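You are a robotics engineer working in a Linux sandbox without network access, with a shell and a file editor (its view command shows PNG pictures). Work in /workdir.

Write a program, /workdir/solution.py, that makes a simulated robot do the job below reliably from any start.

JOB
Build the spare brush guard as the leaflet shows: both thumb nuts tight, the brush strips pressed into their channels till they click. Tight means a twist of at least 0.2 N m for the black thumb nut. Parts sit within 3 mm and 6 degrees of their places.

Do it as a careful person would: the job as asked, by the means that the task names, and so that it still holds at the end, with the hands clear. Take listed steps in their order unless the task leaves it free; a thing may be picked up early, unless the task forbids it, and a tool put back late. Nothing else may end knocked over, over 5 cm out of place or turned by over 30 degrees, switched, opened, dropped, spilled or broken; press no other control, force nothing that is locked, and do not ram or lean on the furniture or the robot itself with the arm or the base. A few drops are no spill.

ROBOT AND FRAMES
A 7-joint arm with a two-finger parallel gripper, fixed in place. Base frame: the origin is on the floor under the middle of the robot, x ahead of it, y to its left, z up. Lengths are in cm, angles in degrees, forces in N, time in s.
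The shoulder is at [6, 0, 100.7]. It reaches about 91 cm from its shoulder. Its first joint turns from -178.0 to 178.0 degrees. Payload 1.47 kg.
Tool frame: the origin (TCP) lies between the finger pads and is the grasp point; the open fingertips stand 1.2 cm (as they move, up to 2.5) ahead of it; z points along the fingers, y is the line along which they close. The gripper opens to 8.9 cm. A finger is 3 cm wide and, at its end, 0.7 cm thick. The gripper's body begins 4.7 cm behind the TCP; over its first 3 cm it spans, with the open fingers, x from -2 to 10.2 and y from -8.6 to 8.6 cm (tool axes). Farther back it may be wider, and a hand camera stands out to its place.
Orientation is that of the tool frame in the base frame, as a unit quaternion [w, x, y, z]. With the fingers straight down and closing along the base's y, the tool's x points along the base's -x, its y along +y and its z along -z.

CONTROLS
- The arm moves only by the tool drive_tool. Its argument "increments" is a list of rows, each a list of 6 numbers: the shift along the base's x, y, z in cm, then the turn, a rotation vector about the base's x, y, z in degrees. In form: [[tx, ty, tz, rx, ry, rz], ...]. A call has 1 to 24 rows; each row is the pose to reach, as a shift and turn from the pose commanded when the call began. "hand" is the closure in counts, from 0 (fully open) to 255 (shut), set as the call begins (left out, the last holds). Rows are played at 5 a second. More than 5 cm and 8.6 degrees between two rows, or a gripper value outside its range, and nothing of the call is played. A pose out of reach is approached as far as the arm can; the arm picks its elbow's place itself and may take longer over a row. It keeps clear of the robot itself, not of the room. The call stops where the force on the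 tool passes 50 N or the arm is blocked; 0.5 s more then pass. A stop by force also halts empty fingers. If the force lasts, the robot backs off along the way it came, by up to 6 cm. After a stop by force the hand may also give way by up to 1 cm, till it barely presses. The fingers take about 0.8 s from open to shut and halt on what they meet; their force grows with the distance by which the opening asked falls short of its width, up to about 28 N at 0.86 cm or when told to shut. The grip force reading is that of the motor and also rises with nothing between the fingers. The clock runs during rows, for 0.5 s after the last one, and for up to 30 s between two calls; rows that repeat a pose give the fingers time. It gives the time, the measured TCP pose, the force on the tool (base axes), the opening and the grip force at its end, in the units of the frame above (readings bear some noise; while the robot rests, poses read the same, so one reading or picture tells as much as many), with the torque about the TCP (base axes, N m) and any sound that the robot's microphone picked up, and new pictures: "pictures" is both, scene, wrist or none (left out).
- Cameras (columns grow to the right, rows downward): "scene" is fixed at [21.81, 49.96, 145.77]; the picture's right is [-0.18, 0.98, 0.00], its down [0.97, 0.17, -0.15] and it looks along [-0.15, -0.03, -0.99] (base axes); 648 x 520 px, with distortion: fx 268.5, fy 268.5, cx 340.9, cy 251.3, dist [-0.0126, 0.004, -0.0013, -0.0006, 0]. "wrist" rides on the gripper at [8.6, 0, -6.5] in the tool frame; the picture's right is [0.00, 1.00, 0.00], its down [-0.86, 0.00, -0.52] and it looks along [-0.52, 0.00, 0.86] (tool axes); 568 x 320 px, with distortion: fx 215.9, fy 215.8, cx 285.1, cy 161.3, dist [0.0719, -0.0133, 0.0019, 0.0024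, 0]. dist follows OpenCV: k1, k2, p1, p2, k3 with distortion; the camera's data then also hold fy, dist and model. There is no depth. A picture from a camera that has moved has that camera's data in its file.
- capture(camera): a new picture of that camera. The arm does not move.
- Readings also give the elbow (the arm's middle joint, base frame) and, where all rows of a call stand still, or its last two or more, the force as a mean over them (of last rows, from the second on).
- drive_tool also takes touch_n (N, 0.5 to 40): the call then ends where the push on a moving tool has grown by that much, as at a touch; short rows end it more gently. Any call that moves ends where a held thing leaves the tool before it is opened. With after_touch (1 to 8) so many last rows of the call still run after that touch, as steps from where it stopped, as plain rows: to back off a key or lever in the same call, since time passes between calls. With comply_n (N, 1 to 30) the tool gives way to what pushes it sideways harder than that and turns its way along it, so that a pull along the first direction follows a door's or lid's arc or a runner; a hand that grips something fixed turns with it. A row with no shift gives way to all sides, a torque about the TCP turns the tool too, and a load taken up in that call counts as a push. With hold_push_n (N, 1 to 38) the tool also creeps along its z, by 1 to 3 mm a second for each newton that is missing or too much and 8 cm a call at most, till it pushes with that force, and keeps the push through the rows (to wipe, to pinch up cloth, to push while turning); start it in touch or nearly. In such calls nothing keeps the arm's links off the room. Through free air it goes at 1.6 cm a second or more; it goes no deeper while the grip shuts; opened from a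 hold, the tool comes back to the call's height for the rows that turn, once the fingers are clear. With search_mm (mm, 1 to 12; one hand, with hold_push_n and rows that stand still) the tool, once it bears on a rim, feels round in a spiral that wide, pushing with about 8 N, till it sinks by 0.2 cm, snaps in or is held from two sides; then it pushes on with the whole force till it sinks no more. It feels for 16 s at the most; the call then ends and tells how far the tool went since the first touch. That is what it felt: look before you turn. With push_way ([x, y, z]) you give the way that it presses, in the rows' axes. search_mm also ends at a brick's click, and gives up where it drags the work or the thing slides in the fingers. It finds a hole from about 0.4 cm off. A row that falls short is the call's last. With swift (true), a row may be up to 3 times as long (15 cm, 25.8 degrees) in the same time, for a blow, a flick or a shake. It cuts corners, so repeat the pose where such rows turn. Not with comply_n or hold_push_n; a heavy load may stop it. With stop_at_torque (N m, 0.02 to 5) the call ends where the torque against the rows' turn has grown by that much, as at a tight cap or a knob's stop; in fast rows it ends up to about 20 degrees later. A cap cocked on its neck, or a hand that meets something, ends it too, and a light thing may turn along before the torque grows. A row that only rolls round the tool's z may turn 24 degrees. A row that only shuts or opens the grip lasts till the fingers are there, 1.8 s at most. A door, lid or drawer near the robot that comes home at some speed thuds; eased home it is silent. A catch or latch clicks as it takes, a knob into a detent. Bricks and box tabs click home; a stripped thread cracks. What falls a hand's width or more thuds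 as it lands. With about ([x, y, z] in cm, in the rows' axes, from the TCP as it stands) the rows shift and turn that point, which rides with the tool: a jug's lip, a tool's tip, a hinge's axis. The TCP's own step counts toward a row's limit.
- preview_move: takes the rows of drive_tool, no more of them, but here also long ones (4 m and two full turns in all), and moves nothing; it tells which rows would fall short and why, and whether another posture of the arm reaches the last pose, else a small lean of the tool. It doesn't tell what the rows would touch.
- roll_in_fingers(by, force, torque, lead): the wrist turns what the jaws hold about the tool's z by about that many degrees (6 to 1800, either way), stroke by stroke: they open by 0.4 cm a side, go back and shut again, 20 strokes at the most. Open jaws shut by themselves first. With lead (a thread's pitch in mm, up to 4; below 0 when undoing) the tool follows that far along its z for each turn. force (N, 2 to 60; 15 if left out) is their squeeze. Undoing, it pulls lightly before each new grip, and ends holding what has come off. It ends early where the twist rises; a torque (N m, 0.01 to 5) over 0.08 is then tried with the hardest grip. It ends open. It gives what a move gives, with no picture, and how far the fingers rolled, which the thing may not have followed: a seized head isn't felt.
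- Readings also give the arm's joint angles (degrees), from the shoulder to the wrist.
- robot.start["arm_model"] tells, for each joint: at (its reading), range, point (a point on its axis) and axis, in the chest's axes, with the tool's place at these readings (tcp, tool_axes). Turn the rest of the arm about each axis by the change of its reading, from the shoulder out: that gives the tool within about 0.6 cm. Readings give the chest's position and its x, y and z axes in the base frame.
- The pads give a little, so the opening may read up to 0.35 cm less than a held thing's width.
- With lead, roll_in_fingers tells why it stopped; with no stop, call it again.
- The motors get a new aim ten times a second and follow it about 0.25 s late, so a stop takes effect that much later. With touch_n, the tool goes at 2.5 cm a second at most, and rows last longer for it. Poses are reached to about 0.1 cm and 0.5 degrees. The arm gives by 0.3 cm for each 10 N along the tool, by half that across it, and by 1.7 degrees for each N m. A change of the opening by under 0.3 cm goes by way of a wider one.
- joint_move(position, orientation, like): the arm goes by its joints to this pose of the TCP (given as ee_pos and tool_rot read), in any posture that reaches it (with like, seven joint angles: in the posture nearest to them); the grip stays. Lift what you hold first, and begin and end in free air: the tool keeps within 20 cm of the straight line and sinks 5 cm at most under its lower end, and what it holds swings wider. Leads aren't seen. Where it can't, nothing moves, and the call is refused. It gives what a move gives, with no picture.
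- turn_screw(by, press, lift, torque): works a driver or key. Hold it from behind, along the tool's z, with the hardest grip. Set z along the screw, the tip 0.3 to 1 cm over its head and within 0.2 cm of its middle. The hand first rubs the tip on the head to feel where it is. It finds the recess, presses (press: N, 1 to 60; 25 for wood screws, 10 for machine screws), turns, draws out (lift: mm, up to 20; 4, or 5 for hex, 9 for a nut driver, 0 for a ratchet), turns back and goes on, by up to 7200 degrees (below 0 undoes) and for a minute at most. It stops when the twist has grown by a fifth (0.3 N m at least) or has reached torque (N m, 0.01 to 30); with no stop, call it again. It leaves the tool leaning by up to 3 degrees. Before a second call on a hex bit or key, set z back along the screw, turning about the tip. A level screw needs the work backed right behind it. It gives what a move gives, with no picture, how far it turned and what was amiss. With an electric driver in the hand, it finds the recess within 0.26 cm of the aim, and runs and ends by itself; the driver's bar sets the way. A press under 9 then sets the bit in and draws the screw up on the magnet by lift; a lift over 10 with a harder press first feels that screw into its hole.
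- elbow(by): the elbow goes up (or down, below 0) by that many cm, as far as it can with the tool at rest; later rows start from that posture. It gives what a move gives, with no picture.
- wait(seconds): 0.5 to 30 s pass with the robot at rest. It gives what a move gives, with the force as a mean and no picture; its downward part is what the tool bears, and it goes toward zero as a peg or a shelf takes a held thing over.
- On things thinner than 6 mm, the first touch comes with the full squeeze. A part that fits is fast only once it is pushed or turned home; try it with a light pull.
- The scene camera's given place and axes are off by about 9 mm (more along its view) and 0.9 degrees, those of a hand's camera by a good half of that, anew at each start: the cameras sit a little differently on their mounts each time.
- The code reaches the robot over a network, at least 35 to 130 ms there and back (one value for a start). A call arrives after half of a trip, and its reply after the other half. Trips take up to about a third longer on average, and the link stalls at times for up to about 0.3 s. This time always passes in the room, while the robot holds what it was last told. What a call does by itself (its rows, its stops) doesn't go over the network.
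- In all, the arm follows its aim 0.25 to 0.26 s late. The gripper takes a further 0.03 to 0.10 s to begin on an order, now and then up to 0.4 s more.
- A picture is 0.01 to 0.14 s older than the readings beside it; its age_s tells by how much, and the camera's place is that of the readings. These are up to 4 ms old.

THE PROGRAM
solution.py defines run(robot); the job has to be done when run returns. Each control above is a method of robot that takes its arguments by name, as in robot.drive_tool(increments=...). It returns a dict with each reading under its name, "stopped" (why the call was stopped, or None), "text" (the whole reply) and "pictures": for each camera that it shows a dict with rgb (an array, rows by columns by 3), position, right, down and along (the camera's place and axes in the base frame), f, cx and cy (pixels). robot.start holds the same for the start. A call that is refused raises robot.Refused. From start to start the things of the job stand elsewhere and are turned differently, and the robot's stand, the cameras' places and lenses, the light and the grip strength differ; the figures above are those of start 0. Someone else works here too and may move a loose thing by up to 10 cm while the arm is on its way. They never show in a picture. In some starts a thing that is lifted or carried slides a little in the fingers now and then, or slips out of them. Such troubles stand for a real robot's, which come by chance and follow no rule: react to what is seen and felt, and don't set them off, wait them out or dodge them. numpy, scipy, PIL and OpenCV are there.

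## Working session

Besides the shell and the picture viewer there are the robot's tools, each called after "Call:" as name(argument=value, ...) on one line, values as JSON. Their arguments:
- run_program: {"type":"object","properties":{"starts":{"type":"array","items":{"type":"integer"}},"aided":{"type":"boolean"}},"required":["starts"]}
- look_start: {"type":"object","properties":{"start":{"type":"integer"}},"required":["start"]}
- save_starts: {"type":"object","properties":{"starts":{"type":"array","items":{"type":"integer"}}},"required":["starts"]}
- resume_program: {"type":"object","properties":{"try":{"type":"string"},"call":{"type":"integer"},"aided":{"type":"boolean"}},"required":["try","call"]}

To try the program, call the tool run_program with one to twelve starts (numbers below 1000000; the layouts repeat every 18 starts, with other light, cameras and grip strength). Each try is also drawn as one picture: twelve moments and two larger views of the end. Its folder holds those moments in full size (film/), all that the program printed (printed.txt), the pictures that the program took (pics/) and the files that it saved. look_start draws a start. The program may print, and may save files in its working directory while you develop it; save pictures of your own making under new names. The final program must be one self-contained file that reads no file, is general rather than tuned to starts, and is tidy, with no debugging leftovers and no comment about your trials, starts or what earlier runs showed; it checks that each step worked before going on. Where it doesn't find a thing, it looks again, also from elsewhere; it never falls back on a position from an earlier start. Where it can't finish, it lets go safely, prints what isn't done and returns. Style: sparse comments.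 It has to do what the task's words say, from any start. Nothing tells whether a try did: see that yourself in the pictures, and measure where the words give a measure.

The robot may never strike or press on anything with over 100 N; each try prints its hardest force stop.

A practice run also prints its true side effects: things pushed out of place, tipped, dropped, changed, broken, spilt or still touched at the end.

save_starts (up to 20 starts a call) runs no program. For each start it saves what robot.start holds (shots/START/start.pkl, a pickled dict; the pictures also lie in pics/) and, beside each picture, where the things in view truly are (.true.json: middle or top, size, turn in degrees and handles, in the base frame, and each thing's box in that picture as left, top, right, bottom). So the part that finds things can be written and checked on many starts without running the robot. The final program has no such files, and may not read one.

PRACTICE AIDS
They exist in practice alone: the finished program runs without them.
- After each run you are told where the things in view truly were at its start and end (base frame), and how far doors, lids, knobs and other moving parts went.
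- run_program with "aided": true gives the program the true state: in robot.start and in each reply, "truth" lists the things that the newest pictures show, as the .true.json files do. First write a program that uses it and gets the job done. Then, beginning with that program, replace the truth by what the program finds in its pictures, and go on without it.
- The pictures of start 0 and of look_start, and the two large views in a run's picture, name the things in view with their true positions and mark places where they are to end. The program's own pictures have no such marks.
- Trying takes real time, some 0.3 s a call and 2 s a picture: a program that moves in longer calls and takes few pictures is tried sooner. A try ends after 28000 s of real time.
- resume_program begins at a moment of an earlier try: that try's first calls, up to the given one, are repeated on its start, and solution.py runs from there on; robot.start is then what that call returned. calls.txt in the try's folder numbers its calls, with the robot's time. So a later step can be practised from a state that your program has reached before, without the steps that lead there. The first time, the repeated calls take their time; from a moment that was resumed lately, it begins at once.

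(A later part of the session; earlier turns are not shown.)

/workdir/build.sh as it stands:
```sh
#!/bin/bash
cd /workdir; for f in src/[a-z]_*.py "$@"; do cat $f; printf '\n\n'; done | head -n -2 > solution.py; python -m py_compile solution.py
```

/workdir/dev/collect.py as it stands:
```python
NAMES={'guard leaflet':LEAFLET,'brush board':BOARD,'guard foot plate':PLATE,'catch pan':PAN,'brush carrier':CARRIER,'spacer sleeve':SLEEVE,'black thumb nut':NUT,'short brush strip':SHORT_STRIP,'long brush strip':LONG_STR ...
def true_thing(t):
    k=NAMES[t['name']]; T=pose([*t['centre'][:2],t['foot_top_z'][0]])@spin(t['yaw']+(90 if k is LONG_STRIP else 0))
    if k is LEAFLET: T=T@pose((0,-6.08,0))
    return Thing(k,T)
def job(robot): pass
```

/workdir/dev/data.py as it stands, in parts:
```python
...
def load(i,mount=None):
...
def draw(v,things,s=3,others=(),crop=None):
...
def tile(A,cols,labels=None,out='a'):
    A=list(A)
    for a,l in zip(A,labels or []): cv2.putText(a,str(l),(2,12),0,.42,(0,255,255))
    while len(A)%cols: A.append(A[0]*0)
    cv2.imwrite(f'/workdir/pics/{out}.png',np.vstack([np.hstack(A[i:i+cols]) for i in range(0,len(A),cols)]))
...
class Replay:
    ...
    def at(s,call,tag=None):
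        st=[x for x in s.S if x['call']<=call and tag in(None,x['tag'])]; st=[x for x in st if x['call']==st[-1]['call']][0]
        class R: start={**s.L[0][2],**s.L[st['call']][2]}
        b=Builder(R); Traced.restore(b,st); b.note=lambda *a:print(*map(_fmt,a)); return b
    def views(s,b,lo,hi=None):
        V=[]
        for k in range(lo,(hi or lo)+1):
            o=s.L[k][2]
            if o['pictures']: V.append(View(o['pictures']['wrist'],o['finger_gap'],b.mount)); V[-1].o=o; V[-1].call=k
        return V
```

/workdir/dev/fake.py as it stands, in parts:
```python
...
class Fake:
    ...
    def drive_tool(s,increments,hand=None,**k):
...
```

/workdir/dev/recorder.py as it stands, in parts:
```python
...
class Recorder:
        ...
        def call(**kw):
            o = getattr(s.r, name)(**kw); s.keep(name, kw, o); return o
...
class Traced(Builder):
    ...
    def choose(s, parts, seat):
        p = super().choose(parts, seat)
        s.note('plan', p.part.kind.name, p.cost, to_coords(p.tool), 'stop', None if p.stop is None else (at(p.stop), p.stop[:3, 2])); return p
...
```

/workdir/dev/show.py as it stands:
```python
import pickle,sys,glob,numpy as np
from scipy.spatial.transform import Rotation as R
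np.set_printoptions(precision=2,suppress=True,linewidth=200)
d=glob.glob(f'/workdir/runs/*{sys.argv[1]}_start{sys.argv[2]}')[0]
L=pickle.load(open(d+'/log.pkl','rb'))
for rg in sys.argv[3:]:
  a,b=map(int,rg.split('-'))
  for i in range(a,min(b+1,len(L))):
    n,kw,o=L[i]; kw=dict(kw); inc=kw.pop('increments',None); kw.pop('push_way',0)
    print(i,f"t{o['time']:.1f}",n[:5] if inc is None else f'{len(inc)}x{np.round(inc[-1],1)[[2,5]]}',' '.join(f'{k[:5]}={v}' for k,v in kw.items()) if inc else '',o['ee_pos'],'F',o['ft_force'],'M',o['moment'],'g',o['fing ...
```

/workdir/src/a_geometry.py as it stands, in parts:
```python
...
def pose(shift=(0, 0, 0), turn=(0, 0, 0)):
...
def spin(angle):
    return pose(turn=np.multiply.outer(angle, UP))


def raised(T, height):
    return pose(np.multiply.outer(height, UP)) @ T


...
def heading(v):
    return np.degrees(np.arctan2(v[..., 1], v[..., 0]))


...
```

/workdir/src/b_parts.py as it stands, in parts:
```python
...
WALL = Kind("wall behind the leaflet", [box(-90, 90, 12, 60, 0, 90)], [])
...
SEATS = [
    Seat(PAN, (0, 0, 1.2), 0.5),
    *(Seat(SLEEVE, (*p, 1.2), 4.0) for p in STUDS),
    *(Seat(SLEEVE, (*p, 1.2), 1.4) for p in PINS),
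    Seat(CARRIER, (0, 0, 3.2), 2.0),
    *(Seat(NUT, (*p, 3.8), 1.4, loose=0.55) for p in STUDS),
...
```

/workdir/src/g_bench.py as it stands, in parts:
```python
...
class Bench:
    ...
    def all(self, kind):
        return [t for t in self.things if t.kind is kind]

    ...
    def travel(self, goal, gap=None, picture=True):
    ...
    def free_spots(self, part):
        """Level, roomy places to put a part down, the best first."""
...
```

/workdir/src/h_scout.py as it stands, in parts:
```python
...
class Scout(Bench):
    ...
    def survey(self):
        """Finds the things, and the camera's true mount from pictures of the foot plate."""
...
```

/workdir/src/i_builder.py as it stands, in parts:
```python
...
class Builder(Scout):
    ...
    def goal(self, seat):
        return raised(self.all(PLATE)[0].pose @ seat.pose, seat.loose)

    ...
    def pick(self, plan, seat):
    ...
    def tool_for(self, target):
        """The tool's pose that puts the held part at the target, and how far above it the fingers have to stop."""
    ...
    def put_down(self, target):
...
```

Call:
run_program(starts=[0,1,3,4,6,9], aided=true)

```text
start 0: the program ran to its end; ended at 454 s after 200 calls; force stops 0; side effects: none; picture: runs/017_start0/film.png
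truly, at the start (base frame, cm): guard foot plate middle [32.1, 41.3, 76.6], turned 9.0 degrees; catch pan middle [9.4, 49.8, 74.8], turned -11.0 degrees; spacer sleeve middle [63.1, 31.5, 75.0], turned -137.0 degrees; spacer sleeve middle [55.4, 9.8, 75.0], turned 133.0 degrees; spacer sleeve middle [62.2, 27.9, 74.9], turned 139.0 degrees; spacer sleeve middle [51.6, 11.5, 75.6], turned -25.0 degrees; brush carrier middle [18.2, 60.3, 74.7], turned -43.0 degrees; black thumb nut middle [32.7, 19.6, 74.8], turned -78.0 degrees; black thumb nut middle [43.2, 27.7, 75.4], turned -121.0 degrees; long brush strip middle [51.0, 32.5, 77.9], turned -133.0 degrees; short brush strip middle [46.3, 29.6, 77.9], turned -43.0 degrees; short brush strip middle [54.3, 22.1, 77.9], turned -43.0 degrees
truly, at the end (base frame, cm): guard foot plate middle [32.1, 41.2, 76.6], turned 8.0 degrees; catch pan middle [32.1, 41.3, 76.0], turned 8.0 degrees; spacer sleeve middle [51.9, 39.2, 74.9], turned -43.0 degrees; spacer sleeve middle [24.8, 44.2, 76.2], turned 127.0 degrees; spacer sleeve middle [26.0, 36.3, 76.2], turned -5.0 degrees; spacer sleeve middle [38.2, 46.2, 76.2], turned -42.0 degrees; brush carrier middle [18.2, 60.3, 74.7], turned -43.0 degrees; black thumb nut middle [32.7, 19.6, 74.8], turned -78.0 degrees; black thumb nut middle [43.2, 27.7, 75.4], turned -121.0 degrees; long brush strip middle [51.0, 32.5, 77.9], turned -133.0 degrees; short brush strip middle [46.3, 29.6, 77.9], turned -43.0 degrees; short brush strip middle [54.3, 22.1, 77.9], turned -43.0 degrees; brush board middle [48.6, 24.0, 74.6], turned -43.0 degrees; guard leaflet middle [49.2, 54.3, 88.7], turned -44.0 degrees
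truly, parts that move: sample box left back ear turns from 90 (shut) to 0 (open) degrees: 0 at the start, 0 to 0 on the way, 0 at the end; sample box left lid wing turns from 90 (shut) to 0 (open) degrees: 0 at the start, 0 to 0 on the way, 0 at the end; sample box left side turns from 90 (shut) to 0 (open) degrees: 0 at the start, 0 to 0 on the way, 0 at the end
45 t102 TROUBLE the arm was stopped on its way: stopped in row 9: the held thing left the tool; the commanded pose is now the measured one
59 t131 TROUBLE the arm was stopped on its way: stopped in row 18: the held thing left the tool; the commanded pose is now the measured one
96 t204 TROUBLE the arm was stopped on its way: stopped in row 17: the held thing left the tool; the commanded pose is now the measured one
107 t233 TROUBLE the spacer sleeve is not where it was
155 t346 TROUBLE the arm was stopped on its way: stopped in row 8: the held thing left the tool; the commanded pose is now the measured one
179 t400 TROUBLE there is no way to grip the spacer sleeve
186 t417 TROUBLE there is no way to grip the spacer sleeve
193 t436 TROUBLE there is no way to grip the spacer sleeve
200 t454 TROUBLE there is no way to grip the spacer sleeve
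GAVE UP there is no way to grip the spacer sleeve
done 4 real 429 cpu 88

start 1: the program ran to its end; ended at 682 s after 294 calls; force stops 0; side effects: none; picture: runs/017_start1/film.png
truly, at the start (base frame, cm): guard foot plate middle [37.7, 35.2, 76.6], turned 28.0 degrees; catch pan middle [21.5, 46.8, 74.8], turned 66.0 degrees; spacer sleeve middle [66.8, 12.5, 75.0], turned 58.0 degrees; spacer sleeve middle [44.3, 51.1, 75.0], turned -157.0 degrees; spacer sleeve middle [64.0, 22.0, 75.6], turned -174.0 degrees; spacer sleeve middle [56.3, 9.9, 75.6], turned 86.0 degrees; brush carrier middle [31.9, 58.3, 74.7], turned -43.0 degrees; black thumb nut middle [40.9, 20.9, 75.4], turned 79.0 degrees; black thumb nut middle [53.9, 39.5, 74.8], turned -135.0 degrees; long brush strip middle [57.9, 29.2, 77.9], turned -135.0 degrees; short brush strip middle [53.1, 26.5, 77.9], turned -45.0 degrees; short brush strip middle [60.9, 18.8, 77.9], turned -45.0 degrees; brush board middle [55.2, 20.9, 74.6], turned -45.0 degrees; guard leaflet middle [54.3, 55.7, 88.7], turned -44.0 degrees
truly, at the end (base frame, cm): guard foot plate middle [37.7, 35.0, 76.6], turned 28.0 degrees; catch pan middle [37.7, 35.1, 76.0], turned 28.0 degrees; spacer sleeve middle [41.8, 41.8, 76.2], turned 55.0 degrees; spacer sleeve middle [29.8, 35.3, 76.2], turned 86.0 degrees; brush carrier middle [37.7, 35.0, 77.9], turned 28.0 degrees; black thumb nut middle [29.8, 35.3, 78.6], turned 29.0 degrees; black thumb nut middle [41.8, 41.8, 78.6], turned -151.0 degrees; long brush strip middle [24.2, 47.0, 77.3], turned -150.0 degrees; short brush strip middle [53.1, 26.5, 77.9], turned -45.0 degrees; short brush strip middle [60.9, 18.7, 77.9], turned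 -45.0 degrees; guard leaflet middle [54.3, 55.7, 88.7], turned -44.0 degrees; brush board middle [55.2, 20.8, 74.6], turned -45.0 degrees
truly, parts that move: sample box left side turns from 90 (shut) to 0 (open) degrees: 0 at the start, 0 to 0 on the way, 0 at the end; sample box left front ear turns from 90 (shut) to 0 (open) degrees: -0 at the start, -0 to -0 on the way, -0 at the end; sample box left lid wing turns from 90 (shut) to 0 (open) degrees: 0 at the start, 0 to 0 on the way, 0 at the end
260 t585 TROUBLE the long brush strip did not go home
269 t613 TROUBLE the long brush strip did not go home
279 t657 TROUBLE the long brush strip did not go home
294 t682 TROUBLE the long brush strip does not lie still
GAVE UP the long brush strip does not lie still
done 8 real 837 cpu 19

start 3: the program ran to its end; ended at 1669 s after 805 calls; force stops 0; side effects: none; picture: runs/017_start3/film.png
truly, at the start (base frame, cm): guard foot plate middle [27.2, 46.5, 76.6], turned -122.0 degrees; catch pan middle [9.0, 49.9, 74.8], turned -74.0 degrees; spacer sleeve middle [45.6, 16.2, 75.6], turned -142.0 degrees; spacer sleeve middle [38.9, 26.3, 75.6], turned 109.0 degrees; spacer sleeve middle [33.5, 29.5, 75.0], turned -90.0 degrees; spacer sleeve middle [59.1, 33.4, 74.9], turned -49.0 degrees; brush carrier middle [14.2, 63.7, 74.7], turned -40.0 degrees; black thumb nut middle [20.7, 33.5, 74.8], turned 0.0 degrees; black thumb nut middle [43.2, 10.0, 74.8], turned 127.0 degrees; long brush strip middle [52.3, 33.6, 77.9], turned -136.0 degrees; short brush strip middle [47.4, 31.0, 77.9], turned -46.0 degrees; short brush strip middle [55.1, 23.1, 77.9], turned -46.0 degrees; guard leaflet middle [46.4, 56.2, 88.7], turned -47.0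 degrees; brush board middle [49.5, 25.3, 74.6], turned -46.0 degrees
truly, at the end (base frame, cm): guard foot plate middle [27.4, 46.2, 76.6], turned -122.0 degrees; catch pan middle [27.4, 46.2, 76.0], turned -122.0 degrees; spacer sleeve middle [27.1, 38.3, 76.2], turned -145.0 degrees; spacer sleeve middle [20.4, 42.6, 76.2], turned -167.0 degrees; brush carrier middle [27.3, 46.2, 77.9], turned -122.0 degrees; black thumb nut middle [27.1, 38.3, 78.6], turned -57.0 degrees; black thumb nut middle [34.3, 49.9, 78.6], turned -158.0 degrees; long brush strip middle [52.3, 33.6, 77.9], turned -136.0 degrees; short brush strip middle [47.4, 31.0, 77.9], turned -46.0 degrees; short brush strip middle [55.1, 23.1, 77.9], turned -46.0 degrees; guard leaflet middle [46.4, 56.2, 88.7], turned -47.0 degrees; brush board middle [49.5, 25.3, 74.6], turned -46.0 degrees
truly, parts that move: sample box left back ear turns from 90 (shut) to 0 (open) degrees: 0 at the start, 0 to 0 on the way, 0 at the end; sample box left lid wing turns from 90 (shut) to 0 (open) degrees: 0 at the start, 0 to 0 on the way, 0 at the end; sample box left side turns from 90 (shut) to 0 (open) degrees: 0 at the start, 0 to 0 on the way, 0 at the end
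23 t48 TROUBLE the catch pan is not where it was
436 t796 TROUBLE the thumb nut does not get tight
559 t1106 TROUBLE the thumb nut does not get tight
682 t1414 TROUBLE the thumb nut does not get tight
805 t1669 TROUBLE the thumb nut does not get tight
GAVE UP the thumb nut does not get tight
done 7 real 1726 cpu 25

start 4: the program ran to its end; ended at 1365 s after 759 calls; force stops 0; side effects: bg short0 is still touched; picture: runs/017_start4/film.png
truly, at the start (base frame, cm): guard foot plate middle [39.8, 38.1, 76.6], turned -140.0 degrees; catch pan middle [9.7, 52.3, 74.8], turned -57.0 degrees; spacer sleeve middle [21.8, 35.5, 75.0], turned 54.0 degrees; spacer sleeve middle [27.4, 28.3, 75.0], turned -3.0 degrees; spacer sleeve middle [23.0, 41.5, 75.0], turned 112.0 degrees; spacer sleeve middle [54.7, 7.1, 74.9], turned -137.0 degrees; brush carrier middle [23.3, 56.9, 74.7], turned 130.0 degrees; black thumb nut middle [58.0, 30.2, 74.8], turned 118.0 degrees; black thumb nut middle [41.2, 14.6, 75.4], turned -148.0 degrees; long brush strip middle [51.9, 28.3, 77.9], turned -133.0 degrees; short brush strip middle [47.2, 25.5, 77.9], turned -43.0 degrees; short brush strip middle [55.2, 17.9, 77.9], turned -43.0 degrees; brush board middle [49.5, 19.9, 74.6], turned -43.0 degrees
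truly, at the end (base frame, cm): guard foot plate middle [39.8, 37.8, 76.6], turned -142.0 degrees; catch pan middle [39.8, 37.8, 76.0], turned 38.0 degrees; brush carrier middle [39.9, 37.9, 77.9], turned -142.0 degrees; black thumb nut middle [36.9, 30.4, 78.6], turned 169.0 degrees; black thumb nut middle [47.6, 38.9, 78.6], turned 149.0 degrees; long brush strip middle [42.9, 40.3, 81.2], turned -142.0 degrees; short brush strip middle [37.5, 41.1, 83.2], turned 37.0 degrees; short brush strip middle [42.4, 34.6, 81.2], turned 38.0 degrees; guard leaflet middle [52.1, 51.2, 88.7], turned -46.0 degrees; brush board middle [49.5, 19.9, 74.6], turned -43.0 degrees
truly, parts that move: sample box left back ear turns from 90 (shut) to 0 (open) degrees: 0 at the start, 0 to 0 on the way, 0 at the end
59 t121 TROUBLE the spacer sleeve is not where it was
631 t1113 TROUBLE the long brush strip did not go home
639 t1138 TROUBLE the long brush strip did not go home
639 t1138 TROUBLE there is no room to put the long brush strip down
701 t1252 TROUBLE the short brush strip does not sit in its place
725 t1293 TROUBLE the short brush strip does not sit in its place
736 t1312 TROUBLE the short brush strip does not lie still
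759 t1364 TROUBLE the short brush strip did not go home
GAVE UP the short brush strip did not go home
done 10 real 1508 cpu 26

start 6: the program ran to its end; ended at 303 s after 161 calls; force stops 0; side effects: none; picture: runs/017_start6/film.png
truly, at the start (base frame, cm): guard foot plate middle [33.8, 35.7, 76.6], turned 61.0 degrees; catch pan middle [12.2, 36.8, 74.8], turned 141.0 degrees; spacer sleeve middle [52.6, -2.1, 75.0], turned -75.0 degrees; spacer sleeve middle [42.4, 27.1, 75.0], turned -130.0 degrees; spacer sleeve middle [63.6, 16.6, 75.0], turned -90.0 degrees; spacer sleeve middle [19.7, 30.1, 75.0], turned -91.0 degrees; brush carrier middle [15.9, 52.7, 74.7], turned 119.0 degrees; black thumb nut middle [31.5, 13.5, 75.3], turned -134.0 degrees; black thumb nut middle [72.5, 16.9, 74.8], turned 1.0 degrees; long brush strip middle [50.7, 20.6, 77.9], turned -135.0 degrees; short brush strip middle [46.0, 17.9, 77.9], turned -45.0 degrees; short brush strip middle [53.8, 10.2, 77.9], turned -45.0 degrees; brush board middle [48.1, 12.2, 74.6], turned -45.0 degrees; moulded knob middle [70.0, -13.4, 74.8], turned -5.0 degrees; connector middle [61.9, -20.8, 74.8], turned -57.0 degrees
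truly, at the end (base frame, cm): guard foot plate middle [33.8, 35.7, 76.6], turned 61.0 degrees; catch pan middle [33.9, 35.7, 76.0], turned 61.0 degrees; spacer sleeve middle [34.0, 27.8, 76.2], turned -114.0 degrees; spacer sleeve middle [27.0, 31.7, 76.2], turned -90.0 degrees; brush carrier middle [33.8, 35.8, 77.9], turned 61.0 degrees; black thumb nut middle [31.5, 13.5, 75.3], turned -134.0 degrees; black thumb nut middle [72.5, 16.9, 74.8], turned 1.0 degrees; long brush strip middle [50.7, 20.6, 77.9], turned -135.0 degrees; short brush strip middle [46.0, 17.9, 77.9], turned -45.0 degrees; short brush strip middle [53.8, 10.2, 77.9], turned -45.0 degrees
truly, parts that move: sample box left lid wing turns from 90 (shut) to 0 (open) degrees: 0 at the start, 0 to 0 on the way, 0 at the end
110 t206 TROUBLE the arm was stopped on its way: stopped in row 3: the held thing left the tool; the commanded pose is now the measured one
134 t252 TROUBLE the arm was stopped on its way: out of reach
143 t269 TROUBLE the arm was stopped on its way: out of reach
152 t286 TROUBLE the arm was stopped on its way: out of reach
161 t303 TROUBLE the arm was stopped on its way: out of reach
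GAVE UP the arm was stopped on its way: out of reach
done 6 real 264 cpu 18

start 9: the program ran to its end; ended at 779 s after 428 calls; force stops 0; side effects: none; picture: runs/017_start9/film.png
truly, at the start (base frame, cm): guard foot plate middle [45.7, 48.5, 76.6], turned -52.0 degrees; catch pan middle [24.5, 48.9, 74.8], turned 135.0 degrees; spacer sleeve middle [28.8, 39.0, 75.0], turned 166.0 degrees; spacer sleeve middle [38.3, 40.7, 75.0], turned 26.0 degrees; spacer sleeve middle [72.9, 31.5, 75.0], turned 155.0 degrees; spacer sleeve middle [59.3, 15.0, 75.6], turned -9.0 degrees; brush carrier middle [28.3, 65.9, 74.7], turned -47.0 degrees; black thumb nut middle [61.8, 20.1, 75.4], turned -66.0 degrees; black thumb nut middle [38.4, 33.3, 74.8], turned -91.0 degrees; long brush strip middle [59.2, 35.9, 77.9], turned -135.0 degrees; short brush strip middle [54.4, 33.2, 77.9], turned -45.0 degrees; short brush strip middle [62.2, 25.5, 77.9], turned -45.0 degrees; brush board middle [56.6, 27.6, 74.6], turned -45.0 degrees; connector middle [68.9, -6.7, 74.8], turned -57.0 degrees; moulded knob middle [77.1, 0.7, 74.8], turned -5.0 degrees
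truly, at the end (base frame, cm): guard foot plate middle [45.0, 47.9, 76.6], turned -48.0 degrees; catch pan middle [45.0, 47.9, 76.0], turned 132.0 degrees; brush carrier middle [44.9, 47.8, 77.9], turned -48.0 degrees; black thumb nut middle [52.5, 45.5, 78.6], turned -39.0 degrees; black thumb nut middle [43.4, 55.6, 78.6], turned -33.0 degrees; long brush strip middle [42.3, 50.7, 81.2], turned -48.0 degrees; short brush strip middle [54.4, 33.2, 77.9], turned -45.0 degrees; short brush strip middle [62.2, 25.5, 77.9], turned -45.0 degrees; guard leaflet middle [49.8, 67.1, 88.7], turned -43.0 degrees; brush board middle [56.6, 27.6, 74.6], turned -45.0 degrees
truly, parts that move: sample box left back ear turns from 90 (shut) to 0 (open) degrees: 0 at the start, 0 to 0 on the way, 0 at the end; sample box left side turns from 90 (shut) to 0 (open) degrees: 0 at the start, 0 to 0 on the way, 0 at the end; sample box left lid wing turns from 90 (shut) to 0 (open) degrees: 0 at the start, 0 to 0 on the way, 0 at the end
380 t660 TROUBLE the long brush strip did not go home
388 t689 TROUBLE the long brush strip did not go home
398 t727 TROUBLE the long brush strip did not go home
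428 t779 TROUBLE the long brush strip does not sit in its place
GAVE UP the long brush strip does not sit in its place
done 8 real 990 cpu 20
```

```bash
cd /workdir; awk '$1>=240' runs/017_start1/notes.txt | cut -c1-150; python dev/show.py 17 1 247-260
```

```text
244 t526  there brush carrier True [ 0.01 -0.05] 0.90 245
244 t526 inspect thumb nut 0.81 [-0.04  0.05 -0.02] 0.50
244 t526 fill 8
244 t526 plan long brush strip 3.65 [ 57.98  29.18  78.19   0.     0.   -44.96] stop None
246 t530  there long brush strip True [0. 0.] 0.63 68
249 t537 fill 8
250 t541  in hand [-0.06  0.08 -0.22] [ 2.19  1.58 -0.19] (array([0.47]), array([32.]))
250 t541  there brush carrier True [-0.   -0.06] 0.89 120
260 t585 TROUBLE the long brush strip did not go home
260 t585 fill 8
261 t586  in hand [-0.01  0.09  0.06] [ 2.68  0.31 -0.5 ] (array([0.62]), array([42.]))
261 t586  there brush carrier True [-0.02  0.04] 0.90 125
269 t613 TROUBLE the long brush strip did not go home
269 t613 fill 8
270 t614  in hand [-0.    0.   -0.04] [ 0.17  0.01 -0.15] (array([0.62]), array([42.]))
270 t614  there brush carrier True [ 0.05 -0.01] 0.90 125
279 t657 TROUBLE the long brush strip did not go home
280 t661  in hand [-0.04  0.05 -0.19] [0.42 0.96 0.04] (array([0.64]), array([42.]))
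291 t676  there brush carrier True [-0.04  0.02] 0.84 264
291 t676  there long brush strip True [-0.01 -0.39] 0.56 208
291 t676 fill 8
291 t676 plan long brush strip 0.84 [ 23.53  48.23  77.59  -0.    -0.   120.71] stop None
292 t679  there long brush strip True [ 0.3  -0.29] 0.62 74
292 t679 plan long brush strip 0.84 [ 23.83  47.95  77.59  -0.    -0.   122.  ] stop None
293 t680  there long brush strip True [ 0.21 -0.3 ] 0.64 75
293 t680 plan long brush strip 0.85 [ 24.04  47.65  77.59  -0.    -0.   122.62] stop None
294 t682  there long brush strip True [ 0.31 -0.51] 0.79 75
294 t682 plan long brush strip 0.85 [ 24.35  47.14  77.59  -0.    -0.   122.08] stop None
294 t682 TROUBLE the long brush strip does not lie still
247 t534.3 17x[-6.9 -0. ] touch=4 hand=198 [57.91, 29.1, 78.07] F [-0.1, 0.1, -0.6] M [-0.02, 0.0, -0.02] g 1.92   
248 t535.5 1x[0. 0.] hand=255 [57.92, 29.11, 78.09] F [-0.6, -0.1, 0.3] M [-0.01, -0.01, 0.0] g 0.99   
249 t536.6 2x[1.2 0. ]  [57.93, 29.18, 79.35] F [-0.2, -0.5, -0.2] M [-0.01, 0.01, 0.03] g 0.99   
250 t540.9 18x[  4.  -16.8] pictu=wrist [34.3, 33.07, 83.37] F [0.7, 0.4, -0.4] M [0.03, 0.03, -0.02] g 1.03   
251 t542.0 4x[-1.1 -0.2] touch=3 [34.34, 33.1, 83.36] F [-0.5, -0.2, 0.1] M [0.03, 0.02, 0.01] g 1.03 in row 2: the force on the tool changed by  
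252 t543.4 16x[-2.3 -0. ] touch=3.5 [34.35, 33.12, 83.04] F [0.0, 0.1, 0.9] M [-0.03, -0.03, -0.01] g 1.03 in row 4: the force on the tool changed by  
253 t544.6 13x[-1.9  0. ] touch=3.5 [34.34, 33.01, 83.06] F [-1.1, 0.3, 0.9] M [-0.04, -0.02, -0.02] g 1.03 in row 3: the force on the tool changed by  
254 t561.8 3x[0. 0.] hold_=25 searc=4 [34.14, 33.32, 82.68] F [0.0, -1.1, 8.7] M [0.1, 0.04, -0.01] g 1.03   [-0.25, 0.28, -0.34]
255 t562.9 5x[-0.5  0. ] touch=2 [34.12, 33.29, 82.68] F [1.6, 1.1, 0.2] M [0.06, -0.04, -0.03] g 1.03 in row 2: the force on the tool changed by  
256 t564.0 11x[-1.6 -0. ] touch=3.5 [34.11, 33.32, 82.7] F [0.4, 0.7, 0.7] M [0.03, -0.03, -0.02] g 1.03 in row 3: the force on the tool changed by  
257 t581.3 3x[ 0. -0.] hold_=36 searc=4 [34.03, 33.78, 82.59] F [0.0, -0.4, 5.2] M [0.12, 0.0, 0.0] g 1.03   [-0.14, 0.47, -0.09]
258 t582.5 5x[-0.5 -0. ] touch=2 [33.96, 33.76, 82.59] F [0.6, -0.3, 0.5] M [0.04, -0.05, -0.04] g 1.03 in row 3: the force on the tool changed by  
259 t583.7 10x[-1.5  0. ] touch=3.5 [33.97, 33.78, 82.6] F [0.8, -0.5, 0.0] M [0.02, -0.01, -0.03] g 1.03 in row 3: the force on the tool changed by  
260 t584.7 2x[0.5 0. ] touch=15 [34.0, 33.68, 83.0] F [1.2, 0.6, -0.8] M [-0.01, -0.05, -0.01] g 1.03   
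```

```bash
cd /workdir && awk '$1>=366 && $1<430' runs/017_start9/notes.txt | cut -c1-150 | grep -v fill; python dev/show.py 17 9 372-380 414-424; sed -n '61,100p' runs/010_start1/printed.txt | cut -c1-220 | head -24
```

```text
368 t622  there long brush strip True [0. 0.] 0.59 68
372 t632  in hand [0. 0. 0.] [0. 0. 0.] (array([0.73]), array([33.]))
372 t632  there brush carrier True [ 0.03 -0.01] 0.95 118
380 t660 TROUBLE the long brush strip did not go home
381 t661  in hand [0. 0. 0.] [0. 0. 0.] (array([0.61]), array([33.]))
381 t661  there brush carrier True [-0.12 -0.13] 0.54 119
388 t689 TROUBLE the long brush strip did not go home
389 t690  in hand [0. 0. 0.] [0. 0. 0.] (array([0.36]), array([33.]))
389 t690  there brush carrier True [-0.22 -0.12] 0.95 118
398 t727 TROUBLE the long brush strip did not go home
399 t731  in hand [0. 0. 0.] [0. 0. 0.] (array([0.55]), array([33.]))
410 t746  there brush carrier True [-0.39 -0.29] 0.82 185
410 t746  there long brush strip True [-0.04  0.05] 0.64 205
410 t746 plan long brush strip 0.70 [22.78 49.32 77.59 -0.    0.   41.66] stop None
412 t751  there long brush strip True [ 0.09 -0.16] 0.68 74
412 t751 plan long brush strip 0.70 [22.87 49.16 77.59 -0.    0.   44.12] stop None
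413 t752  there long brush strip True [ 0.04 -0.05] 0.66 74
417 t762  in hand [ 0.01 -0.01  0.13] [-0.5  -0.02  0.29] (array([0.76]), array([34.]))
417 t762  there brush carrier True [0.01 0.  ] 0.92 120
428 t779  there brush carrier True [-0.02 -0.  ] 0.88 223
428 t779 inspect long brush strip 0.93 [-0.04  0.1   0.33] 1.18
428 t779 TROUBLE the long brush strip does not sit in its place
372 t632.0 18x[ 4.1 82.4] pictu=wrist [43.31, 51.45, 83.46] F [-0.1, -0.5, -0.6] M [0.03, -0.02, -0.01] g 0.98   
373 t633.9 4x[-0.9 -0. ] touch=3 [43.31, 51.45, 82.77] F [0.0, 1.2, 1.1] M [0.02, 0.03, 0.02] g 0.98 in row 4: the force on the tool changed by  
374 t635.5 11x[-1.5 -0. ] touch=3.5 [43.33, 51.46, 82.71] F [1.4, 1.4, -0.7] M [0.07, -0.01, 0.02] g 0.98 in row 5: the force on the tool changed by  
375 t637.8 3x[ 0. -0.] hold_=25 searc=4 [43.33, 51.49, 82.22] F [0.6, 1.1, 0.2] M [0.01, 0.09, -0.04] g 1.06 in row 3: it sank and bears again, or is h snap [-0.02, 0.04, -0.08]
376 t639.0 7x[-1.  0.] touch=3.5 [43.33, 51.5, 82.22] F [0.7, 0.3, 0.0] M [-0.02, 0.02, -0.05] g 1.06 in row 3: the force on the tool changed by  
377 t656.2 3x[0. 0.] hold_=36 searc=4 [42.98, 51.18, 82.2] F [4.9, -0.9, 6.1] M [0.12, -0.01, 0.32] g 1.06   [-0.35, -0.33, 0.0]
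378 t657.4 5x[-0.5 -0. ] touch=2 [42.99, 51.18, 82.2] F [-0.1, 0.0, 0.8] M [0.03, 0.0, 0.03] g 1.06 in row 3: the force on the tool changed by  
379 t658.6 7x[-1. -0.] touch=3.5 [42.99, 51.18, 82.2] F [-0.5, 0.1, 0.5] M [-0.02, 0.04, 0.05] g 1.06 in row 3: the force on the tool changed by  
380 t659.8 3x[ 1. -0.] touch=15 [43.02, 51.21, 83.31] F [-0.5, 0.0, 0.1] M [0.0, 0.02, 0.0] g 1.06  pop 
414 t756.5 17x[-6.9  0.8] touch=4 hand=198 [22.96, 49.14, 77.59] F [-0.6, -0.1, -0.1] M [0.02, 0.0, -0.01] g 2.06   
415 t757.7 1x[0. 0.] hand=255 [22.96, 49.14, 77.58] F [-0.3, -0.4, -0.4] M [0.0, 0.03, 0.03] g 1.0   
416 t758.7 2x[1.2 0. ]  [22.93, 49.1, 78.76] F [0.0, -0.4, 1.0] M [0.01, -0.01, -0.02] g 1.0   
417 t762.2 14x[ 4.7 -2.8] pictu=wrist [42.49, 50.68, 83.49] F [0.3, -0.9, -0.4] M [0.02, -0.01, 0.01] g 1.0   
418 t763.5 3x[-0.8  0.2] touch=3 [42.45, 50.64, 82.71] F [-0.6, 0.6, -0.5] M [0.0, 0.04, 0.0] g 1.0   
419 t765.5 10x[-1.4  0. ] touch=3.5 [42.4, 50.7, 82.1] F [-0.2, 1.4, 0.3] M [0.01, 0.03, -0.04] g 1.0 in row 7: the force on the tool changed by  
420 t766.7 5x[-0.7 -0. ] touch=3.5 [42.43, 50.73, 82.07] F [-1.8, 0.4, 0.4] M [0.06, 0.0, -0.02] g 1.0 in row 3: the force on the tool changed by  
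421 t769.5 3x[0. 0.] hold_=25 searc=4 [42.29, 50.7, 81.37] F [-0.8, 1.3, 0.6] M [-0.01, 0.02, -0.01] g 1.0 in row 3: it sank and bears again, or is h snap [-0.11, 0.0, -0.63]
422 t770.5 1x[0. 0.] hand=198 [42.33, 50.77, 81.36] F [-0.1, 0.4, -0.1] M [0.01, 0.0, 0.02] g 1.98   
423 t771.7 3x[3. 0.]  [42.38, 50.84, 84.37] F [-0.1, 0.0, 0.0] M [-0.02, 0.03, 0.0] g 1.98   
424 t772.7 2x[5.1 0. ]  [42.32, 50.81, 89.45] F [1.1, -0.3, -0.3] M [0.01, -0.02, 0.01] g 1.98   
69 nut done 676.8 [29.71 35.38 87.01] [-0.72 -0.13 56.62] F [-0.6, -0.6, 0.1] [0.0, 0.03, 0.0] g 3.75 0.0 mean force: [0.21, -0.1, 0.41]
[('guard foot plate', [37.7, 35.1, 76.6], 28.0, 0), ('black thumb nut', [41.8, 41.8, 78.6], -15.0, 0), ('black thumb nut', [29.8, 35.5, 78.6], 104.0, 0)]
   jm [11.1, 30.4, 22.7, 92.8, -13.2, 59.2, -97.3] [27.8, 28.8, 1.9, 92.4, -1.2, 59.0, -104.9]
   fine [9, 5, 11, 4, 3, 13, 4, 6, 8, 3]
83 strip at 691.8 [57.9  29.23 78.12] [  0.21   0.09 134.97] F [0.3, -0.1, -0.5] [0.0, 0.04, -0.02] g 2.16 0.1 mean force: [-0.03, -0.18, 0.08]
84 strip shut 693.0 [57.88 29.28 78.12] [ -0.02  -0.26 135.08] F [1.2, 0.6, 0.9] [0.04, 0.04, -0.04] g 1.04 27.6 mean force: [-0.18, 0.19, 0.0]
85 strip lifted 695.0 [57.74 29.15 87.94] [  0.04  -0.11 135.08] F [0.4, 0.0, -0.8] [0.01, 0.0, 0.05] g 1.04 27.8 mean force: [0.09, -0.05, -0.1]
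   fine [10, 11, 10, 7, 6, 2]
94 strip above 705.2 [34.53 33.34 82.55] [ -0.12   0.2  118.25] F [0.5, 0.3, 2.2] [-0.12, -0.09, 0.05] g 1.04 28.0 mean force: [-1.36, -0.34, 1.84]
95 strip down 706.3 [34.51 33.33 82.56] [ -0.06   0.1  118.25] F [-0.3, -0.7, 2.1] [-0.07, -0.05, 0.01] g 1.04 27.8 stopped in row 3: TOUCH
96 search 714.4 [34.14 33.25 81.74] [  0.08   0.31 117.9 ] F [0.6, -1.0, 0.9] [0.03, 0.01, -0.02] g 1.04 27.7 mean force: [-0.46, -0.45, 7.97]|the tool went since the first touch: [-0.5, -0.13, -0.81]|heard: snap|stopped
97 open 715.5 [34.14 33.25 81.74] [  0.08   0.31 117.9 ] F [-0.2, -0.9, -0.4] [0.01, 0.03, -0.02] g 2.2 0.1 mean force: [0.06, -0.07, 0.11]
98 strip done 717.3 [34.1  33.24 87.93] [  0.08   0.31 117.9 ] F [0.2, 0.8, 0.6] [0.0, 0.01, -0.01] g 2.2 0.0 mean force: [0.08, -0.14, -0.01]
   fine [11, 6, 4, 11, 6, 3, 3]
109 strip at 732.6 [53.11 26.53 78.15] [  0.17   0.19 -45.03] F [-0.4, -0.9, -1.4] [-0.02, -0.02, -0.03] g 2.2 0.1 mean force: [0.24, 0.09, 0.22]
110 strip shut 733.8 [53.11 26.53 78.15] [  0.17   0.19 -45.03] F [0.4, 0.7, 0.4] [-0.01, 0.04, 0.03] g 0.99 28.0 mean force: [0.18, -0.01, -0.1]
111 strip lifted 735.8 [53.27 26.53 87.87] [  0.17   0.19 -45.03] F [-0.8, -0.1, -0.7] [0.04, 0.0, 0.02] g 0.99 27.9 mean force: [0.02, -0.27, 0.06]
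   fine [8, 3, 11, 4, 1]
119 strip above 745.1 [35.82 38.63 82.57] [ 0.08  0.33 27.54] F [0.3, 0.5, -0.5] [0.0, -0.01, 0.02] g 0.99 27.9 mean force: [0.1, 0.2, -0.43]
120 strip down 747.2 [35.87 38.64 82.08] [ 0.08  0.33 27.54] F [-0.5, 0.9, -0.4] [0.02, 0.01, 0.01] g 0.99 27.6 stopped in row 7: TOUCH
121 search 750.1 [35.69 38.65 81.35] [ 0.08  0.33 27.66] F [0.3, 1.0, -0.3] [-0.05, 0.01, -0.02] g 0.99 28.0 mean force: [-2.87, -2.15, 10.02]|the tool went since the first touch: [-0.16, -0.02, -0.69]|heard: snap|stoppe
122 open 751.1 [35.69 38.64 81.34] [ 0.08  0.33 27.66] F [-0.5, -0.3, -0.2] [0.0, 0.02, -0.02] g 2.21 0.1 mean force: [-0.04, 0.05, 0.0]
123 strip done 753.0 [35.87 38.76 87.93] [ 0.08  0.33 27.66] F [0.6, 0.3, 0.0] [0.0, 0.03, 0.01] g 2.21 0.1 mean force: [0.06, 0.18, -0.04]
```

```bash
cd /workdir/dev && cat > v.py <<'E'
"""v.py run start call[,call..] [run start calls ...]: overlays"""
from data import *
import os
A=[];lab=[]; S=float(os.environ.get('S',1.5)); crop=os.environ.get('C')
a=sys.argv[1:]
for run,start,calls in zip(a[::3],a[1::3],a[2::3]):
    R=Replay(run,start)
    for c in map(int,calls.split(',')):
        b=R.at(c); v=R.views(b,c)[0]
        if b.held: b.held.pose=v.tool@b.in_hand
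        T=[t for t in b.things if t.kind not in (WALL,)]
        im=draw(v,[] if os.environ.get('RAW') else T,S,T)
        if crop: x,y,w,h=[int(int(k)*S) for k in crop.split(',')]; im=im[y:y+h,x:x+w].copy()
        A.append(im); lab.append(f'{run}/{start}/{c}')
tile(A,int(os.environ.get('N',2)),lab)
E
S=3 C=170,70,230,200 N=2 python v.py 17 1 250,261 17 9 372,417
```

```text
(no output)
```

View /workdir/pics/a.png

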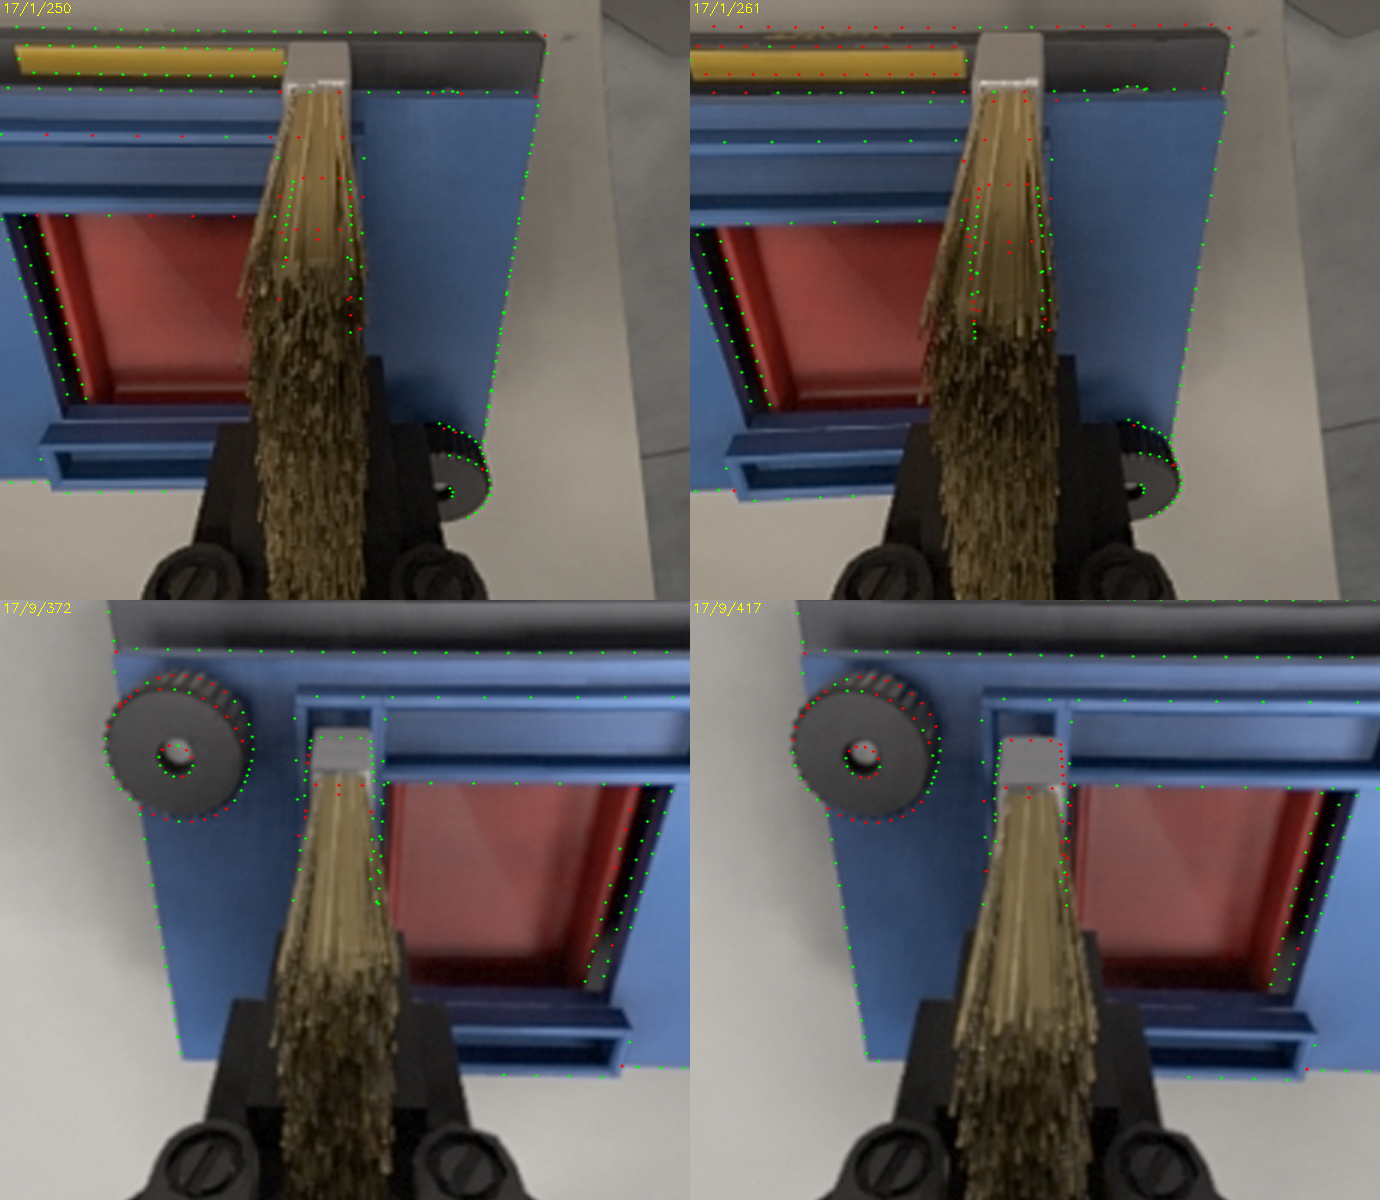

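```bash
cd /workdir/dev && cat > inhand.py <<'E'
from data import *
for run,start in zip(sys.argv[1::2],sys.argv[2::2]):
    R=Replay(run,start)
    for st in R.S:
        if st['tag']=='view' and st['held'] is not None:
            b=R.at(st['call']); o=R.L[st['call']][2]; k=b.held.kind; b.held.pose=b.arm.tool@b.in_hand
            T=[t for t in o['truth'] if NAMES.get(t['name']) is k]
            if not T: print(start,st['call'],k.name,'none'); continue
            t=min(T,key=lambda t:norm(t['centre']-b.held.middle))
            d=(t['centre']-b.held.middle)@b.arm.tool[:3,:3]
            if norm(d)>.25 or t['tilt']%177>3: print(start,st['call'],k.name,'off in tool',d,'tilt',t['tilt'],'z',t['foot_top_z'],'gap',o['finger_gap'],o['gripper_force'])
E
python inhand.py 17 1 17 4 17 9 17 0 17 6 17 3; python show.py 17 4 618-624
```

```text
1 119 thumb nut off in tool [-0.04 -0.01 -0.37] tilt 0 z [80.9, 82.7] gap 2.42 28.0
1 250 long brush strip off in tool [ 1.9  -0.    1.05] tilt 4 z [78.4, 85.8] gap 1.03 28.1
1 261 long brush strip off in tool [ 2.1  -0.04  0.98] tilt 6 z [78.4, 86.0] gap 1.03 28.2
1 270 long brush strip off in tool [ 2.03 -0.15  0.86] tilt 7 z [78.5, 86.1] gap 1.03 27.9
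1 280 long brush strip off in tool [ 2.13 -0.16  0.83] tilt 8 z [74.0, 81.7] gap 1.03 27.5
4 26 catch pan off in tool [-0.05  0.02  0.33] tilt 0 z [76.8, 78.4] gap 5.6 24.2
4 117 spacer sleeve off in tool [ 0.23 -0.05  0.58] tilt 14 z [77.7, 80.2] gap 1.74 25.2
4 624 long brush strip off in tool [0.09 0.02 1.03] tilt 1 z [78.8, 85.7] gap 1.03 25.2
4 632 long brush strip off in tool [ 0.06 -0.06  1.21] tilt 0 z [78.6, 85.4] gap 0.99 24.7
4 640 long brush strip off in tool [ 0.08 -0.01  1.65] tilt 1 z [74.0, 80.8] gap 0.99 24.5
4 751 short brush strip off in tool [-0.71  0.03 -0.08] tilt 0 z [79.9, 86.6] gap 0.99 25.3
9 372 long brush strip off in tool [-0.1  -0.03  0.75] tilt 1 z [79.0, 85.8] gap 0.98 27.7
9 381 long brush strip off in tool [-0.07  0.    0.76] tilt 1 z [79.0, 85.8] gap 1.0 27.6
9 389 long brush strip off in tool [-0.07  0.02  0.71] tilt 0 z [79.0, 85.7] gap 1.04 27.8
9 399 long brush strip off in tool [-0.08 -0.04  0.75] tilt 0 z [74.6, 81.4] gap 1.04 27.7
0 143 spacer sleeve off in tool [-0.06 -0.01 -0.06] tilt 89 z [75.8, 78.1] gap 1.76 28.0
3 107 spacer sleeve off in tool [ 0.01 -0.03 -0.01] tilt 90 z [75.3, 77.5] gap 1.74 23.9
618 t1071.5 1x[ 0. -0.] hand=0 pictu=wrist [37.03, 30.01, 91.08] F [0.1, -0.7, -0.1] M [0.0, -0.02, -0.04] g 8.89   
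619 t1074.9 joint  [51.91, 28.31, 86.14] F [-0.8, 0.3, -1.1] M [0.03, -0.03, -0.03] g 8.89   
620 t1076.3 4x[-1.1 -0. ] hand=155 pictu=wrist [51.86, 28.33, 85.1] F [-0.9, 0.2, 0.4] M [0.0, 0.0, 0.0] g 3.44   
621 t1080.3 17x[-6.9  0. ] touch=4 hand=198 [51.9, 28.4, 78.18] F [-0.3, 0.4, -0.2] M [0.03, 0.0, -0.01] g 1.91   
622 t1081.5 1x[ 0. -0.] hand=255 [51.9, 28.39, 78.18] F [0.0, 0.0, 0.2] M [-0.02, -0.01, 0.01] g 0.98   
623 t1082.5 2x[ 1.2 -0. ]  [51.87, 28.39, 79.38] F [0.8, -0.1, -0.4] M [0.0, -0.02, 0.01] g 0.98   
624 t1085.6 12x[ 4.1 -8.8] pictu=wrist [43.05, 40.5, 83.53] F [-0.2, 0.4, -0.1] M [0.02, 0.01, 0.01] g 1.03   
```

```bash
cd /workdir && cat > dev/exp2.py <<'E'
def run(robot):
    r = Recorder(robot); b = Traced(r); a=b.arm
    def tell(tag):
        o=r.drive_tool(increments=[[0]*6],pictures='both'); k=b.held.kind; b.held.pose=a.tool@b.in_hand
        t=min([t for t in o['truth'] if t['name']==k.name],key=lambda t:norm(t['centre']-b.held.middle))
        print(tag,(t['centre']-b.held.middle)@a.tool[:3,:3],t['tilt'],o['ft_force'],o['finger_gap'])
    try:
        b.survey()
        for seat in SEATS[8:10]:
            part=b.all(seat.kind)[0]; home=part.pose
            b.pick(b.choose([part],seat),seat); tell('picked'); T=a.aim
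            r.wait(seconds=3); tell('waited')
            tool,_=b.tool_for(b.goal(seat)); b.travel(raised(tool,2.1)); tell('carried')
            b.travel(T); tell('back')
            b.put_down(pose(b.free_spots(part)[0]) @ spin(heading(part.pose[:3, 0])))
    finally:
        _pk.dump(r.log, open('log.pkl', 'wb')); _pk.dump(b.states, open('states.pkl', 'wb'))
E
./build.sh dev/recorder.py dev/exp2.py
```

```text
(no output)
```

Call:
run_program(starts=[1], aided=true)

```text
start 1: the program crashed; ended at 67 s after 32 calls; force stops 0; side effects: bg long is still touched; picture: runs/018_start1/film.png
truly, at the start (base frame, cm): guard foot plate middle [37.7, 35.2, 76.6], turned 28.0 degrees; catch pan middle [21.5, 46.8, 74.8], turned 66.0 degrees; spacer sleeve middle [66.8, 12.5, 75.0], turned 58.0 degrees; spacer sleeve middle [44.3, 51.1, 75.0], turned -157.0 degrees; spacer sleeve middle [64.0, 22.0, 75.6], turned -174.0 degrees; spacer sleeve middle [56.3, 9.9, 75.6], turned 86.0 degrees; brush carrier middle [31.9, 58.3, 74.7], turned -43.0 degrees; black thumb nut middle [40.9, 20.9, 75.4], turned 79.0 degrees; black thumb nut middle [53.9, 39.5, 74.8], turned -135.0 degrees; long brush strip middle [57.9, 29.2, 77.9], turned -135.0 degrees; short brush strip middle [53.1, 26.5, 77.9], turned -45.0 degrees; short brush strip middle [60.9, 18.8, 77.9], turned -45.0 degrees; brush board middle [55.2, 20.9, 74.6], turned -45.0 degrees; guard leaflet middle [54.3, 55.7, 88.7], turned -44.0 degrees
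truly, at the end (base frame, cm): guard foot plate middle [37.7, 35.2, 76.6], turned 28.0 degrees; catch pan middle [21.5, 46.8, 74.8], turned 66.0 degrees; spacer sleeve middle [66.8, 12.5, 75.0], turned 58.0 degrees; spacer sleeve middle [44.3, 51.1, 75.0], turned -157.0 degrees; spacer sleeve middle [64.0, 22.0, 75.6], turned -174.0 degrees; spacer sleeve middle [56.3, 9.9, 75.6], turned 86.0 degrees; brush carrier middle [31.9, 58.3, 74.7], turned -43.0 degrees; black thumb nut middle [40.9, 20.9, 75.4], turned 79.0 degrees; black thumb nut middle [53.9, 39.5, 74.8], turned -135.0 degrees; long brush strip middle [58.0, 29.2, 79.1], turned -135.0 degrees; short brush strip middle [53.1, 26.5, 77.9], turned -45.0 degrees; short brush strip middle [60.9, 18.7, 77.9], turned -45.0 degrees; brush board middle [55.2, 20.9, 74.6], turned -45.0 degrees; guard leaflet middle [54.3, 55.7, 88.7], turned -44.0 degrees; moulded knob middle [77.1, -6.3, 74.8], turned -5.0 degrees; connector middle [68.9, -13.8, 74.8], turned -57.0 degrees
truly, parts that move: sample box left side turns from 90 (shut) to 0 (open) degrees: 0 at the start, 0 to 0 on the way, 0 at the end
picked [-0.02  0.04 -0.08] 0 [0.7, -0.5, -0.3] 1.02
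waited [-0.02  0.04 -0.08] 0 [0.5, -0.3, -0.9] 1.02
carried [-0.04 -0.05 -0.06] 0 [0.7, -0.4, 0.0] 1.02
back [-0.12 -0.06 -0.1 ] 0 [-0.2, -0.5, -0.6] 1.02
Traceback (most recent call last):
  File "solution.py", line 1429, in run
    b.put_down(pose(b.free_spots(part)[0]) @ spin(heading(part.pose[:3, 0])))
    ~~~~~~~~~~^^^^^^^^^^^^^^^^^^^^^^^^^^^^^^^^^^^^^^^^^^^^^^^^^^^^^^^^^^^^^^^
  File "solution.py", line 1191, in put_down
    tool, lift = self.tool_for(target)
                 ~~~~~~~~~~~~~^^^^^^^^
  File "solution.py", line 1181, in tool_for
    raise Trouble(f"there is no room to put the {self.held.kind.name} down")
<run_path>.Trouble: there is no room to put the long brush strip down
```

```bash
cd /workdir && python - <<'E'
import pickle,numpy as np
for s in (1,3,4,9):
    L=pickle.load(open(f'runs/017_start{s}/log.pkl','rb'))
    print('start',s); out=[]; last=-99
    for i,(n,kw,o) in enumerate(L):
        if 'stop_at_torque' in kw and (len(kw['increments'])>1 or o['stopped']):
            if i>last+20: out.append(f"\n [{i} grip {o['gripper_force']} z{o['ee_pos'][2]} rows {len(kw['increments'])}]"); c=0
            last=i; c+=1
            if c<22 or o['stopped']: out.append(f"{int(100*o['moment'][2])}"+('S'+o['stopped'].split()[3] if o['stopped'] else ''))
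    print(' '.join(out))
E
```

```text
start 1

 [129 grip 27.4 z81.22 rows 24] 6 -2 4 -3 3 -3 3 -15S21: -5S2: 
 [187 grip 28.0 z81.29 rows 24] -2 2 -1 0 0 3 2 -16S21: -23S3: -7S4: -6S4: -6S2:
start 3

 [161 grip 24.4 z81.35 rows 10] 0 3 2 0 2 1 -3 -4 -3 -1 3 -1 -1 1 5 0 0 -2 1 18 -5S6: -5S6: -1S6: -7S6: -7S6: -5S10: -4S6: -2S6: -1S6: -3S6: -4S3: 
 [325 grip 24.0 z81.29 rows 24] -3 -1 0 0 0 -2 1 0S22: -7S5: -4S5: 0S13: -3S13: -5S5: -3S5: -2S7: -2S8: -1S8: -3S8: 0S8: -3S8: -4S8: 4S8: -3S16: 1S5: -2S6: 15S19: -2S6: -4S6: -8S6: -11S6: -4S9: -3S9: 0S4: -2S3: -1S3: 4S3: -2S7: -1S3: -4S20: 0S4: -1S10: -2S4: -3S4: -2S4: -7S4: 1S5: -2S4: -1S5: -5S5: -5S5: 7S5: -1S5: -1S5: -2S5: -9S5: -7S17: -1S5: -9S5: -3S5: -7S5: 0S12: 1S12: -4S5:
start 4

 [165 grip 24.8 z81.35 rows 6] 1 0 3 4 5 -1 1 1 3 -2 0 3 1 5 3 -3 1 -4 1 2 0 -1S7: -4S3: -4S3: 0S3: 1S3: 1S3: -4S3: -3S3: -7S3: -3S4: -4S3: 0S3: 1S3: 0S3: -1S3: -8S4: -3S3: -3S3: 6S3: 0S4: 1S4: 7S5: 0S7: -7S4: -4S4: -3S5: -4S4: 2S5: -6S5: 1S2: 
 [542 grip 24.3 z81.29 rows 24] 4 2 3 0 2 -1 1 -2S21: 14 8 -2S4: 11 -5S4: 22 13 3S2:
start 9

 [137 grip 27.7 z81.34 rows 8] 2 -1 -1 3 -1 -2 3 4 -3 -5 0 4 4 1 1 -1 -4 2 0 -1 2 -19S7: -13S3: 
 [270 grip 27.8 z81.31 rows 9] 2 -1 -2 1 5 3 1 0 2 -2 2 2 4 7 4 3 3 1 4 -3 -5S7: -4S3:
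```

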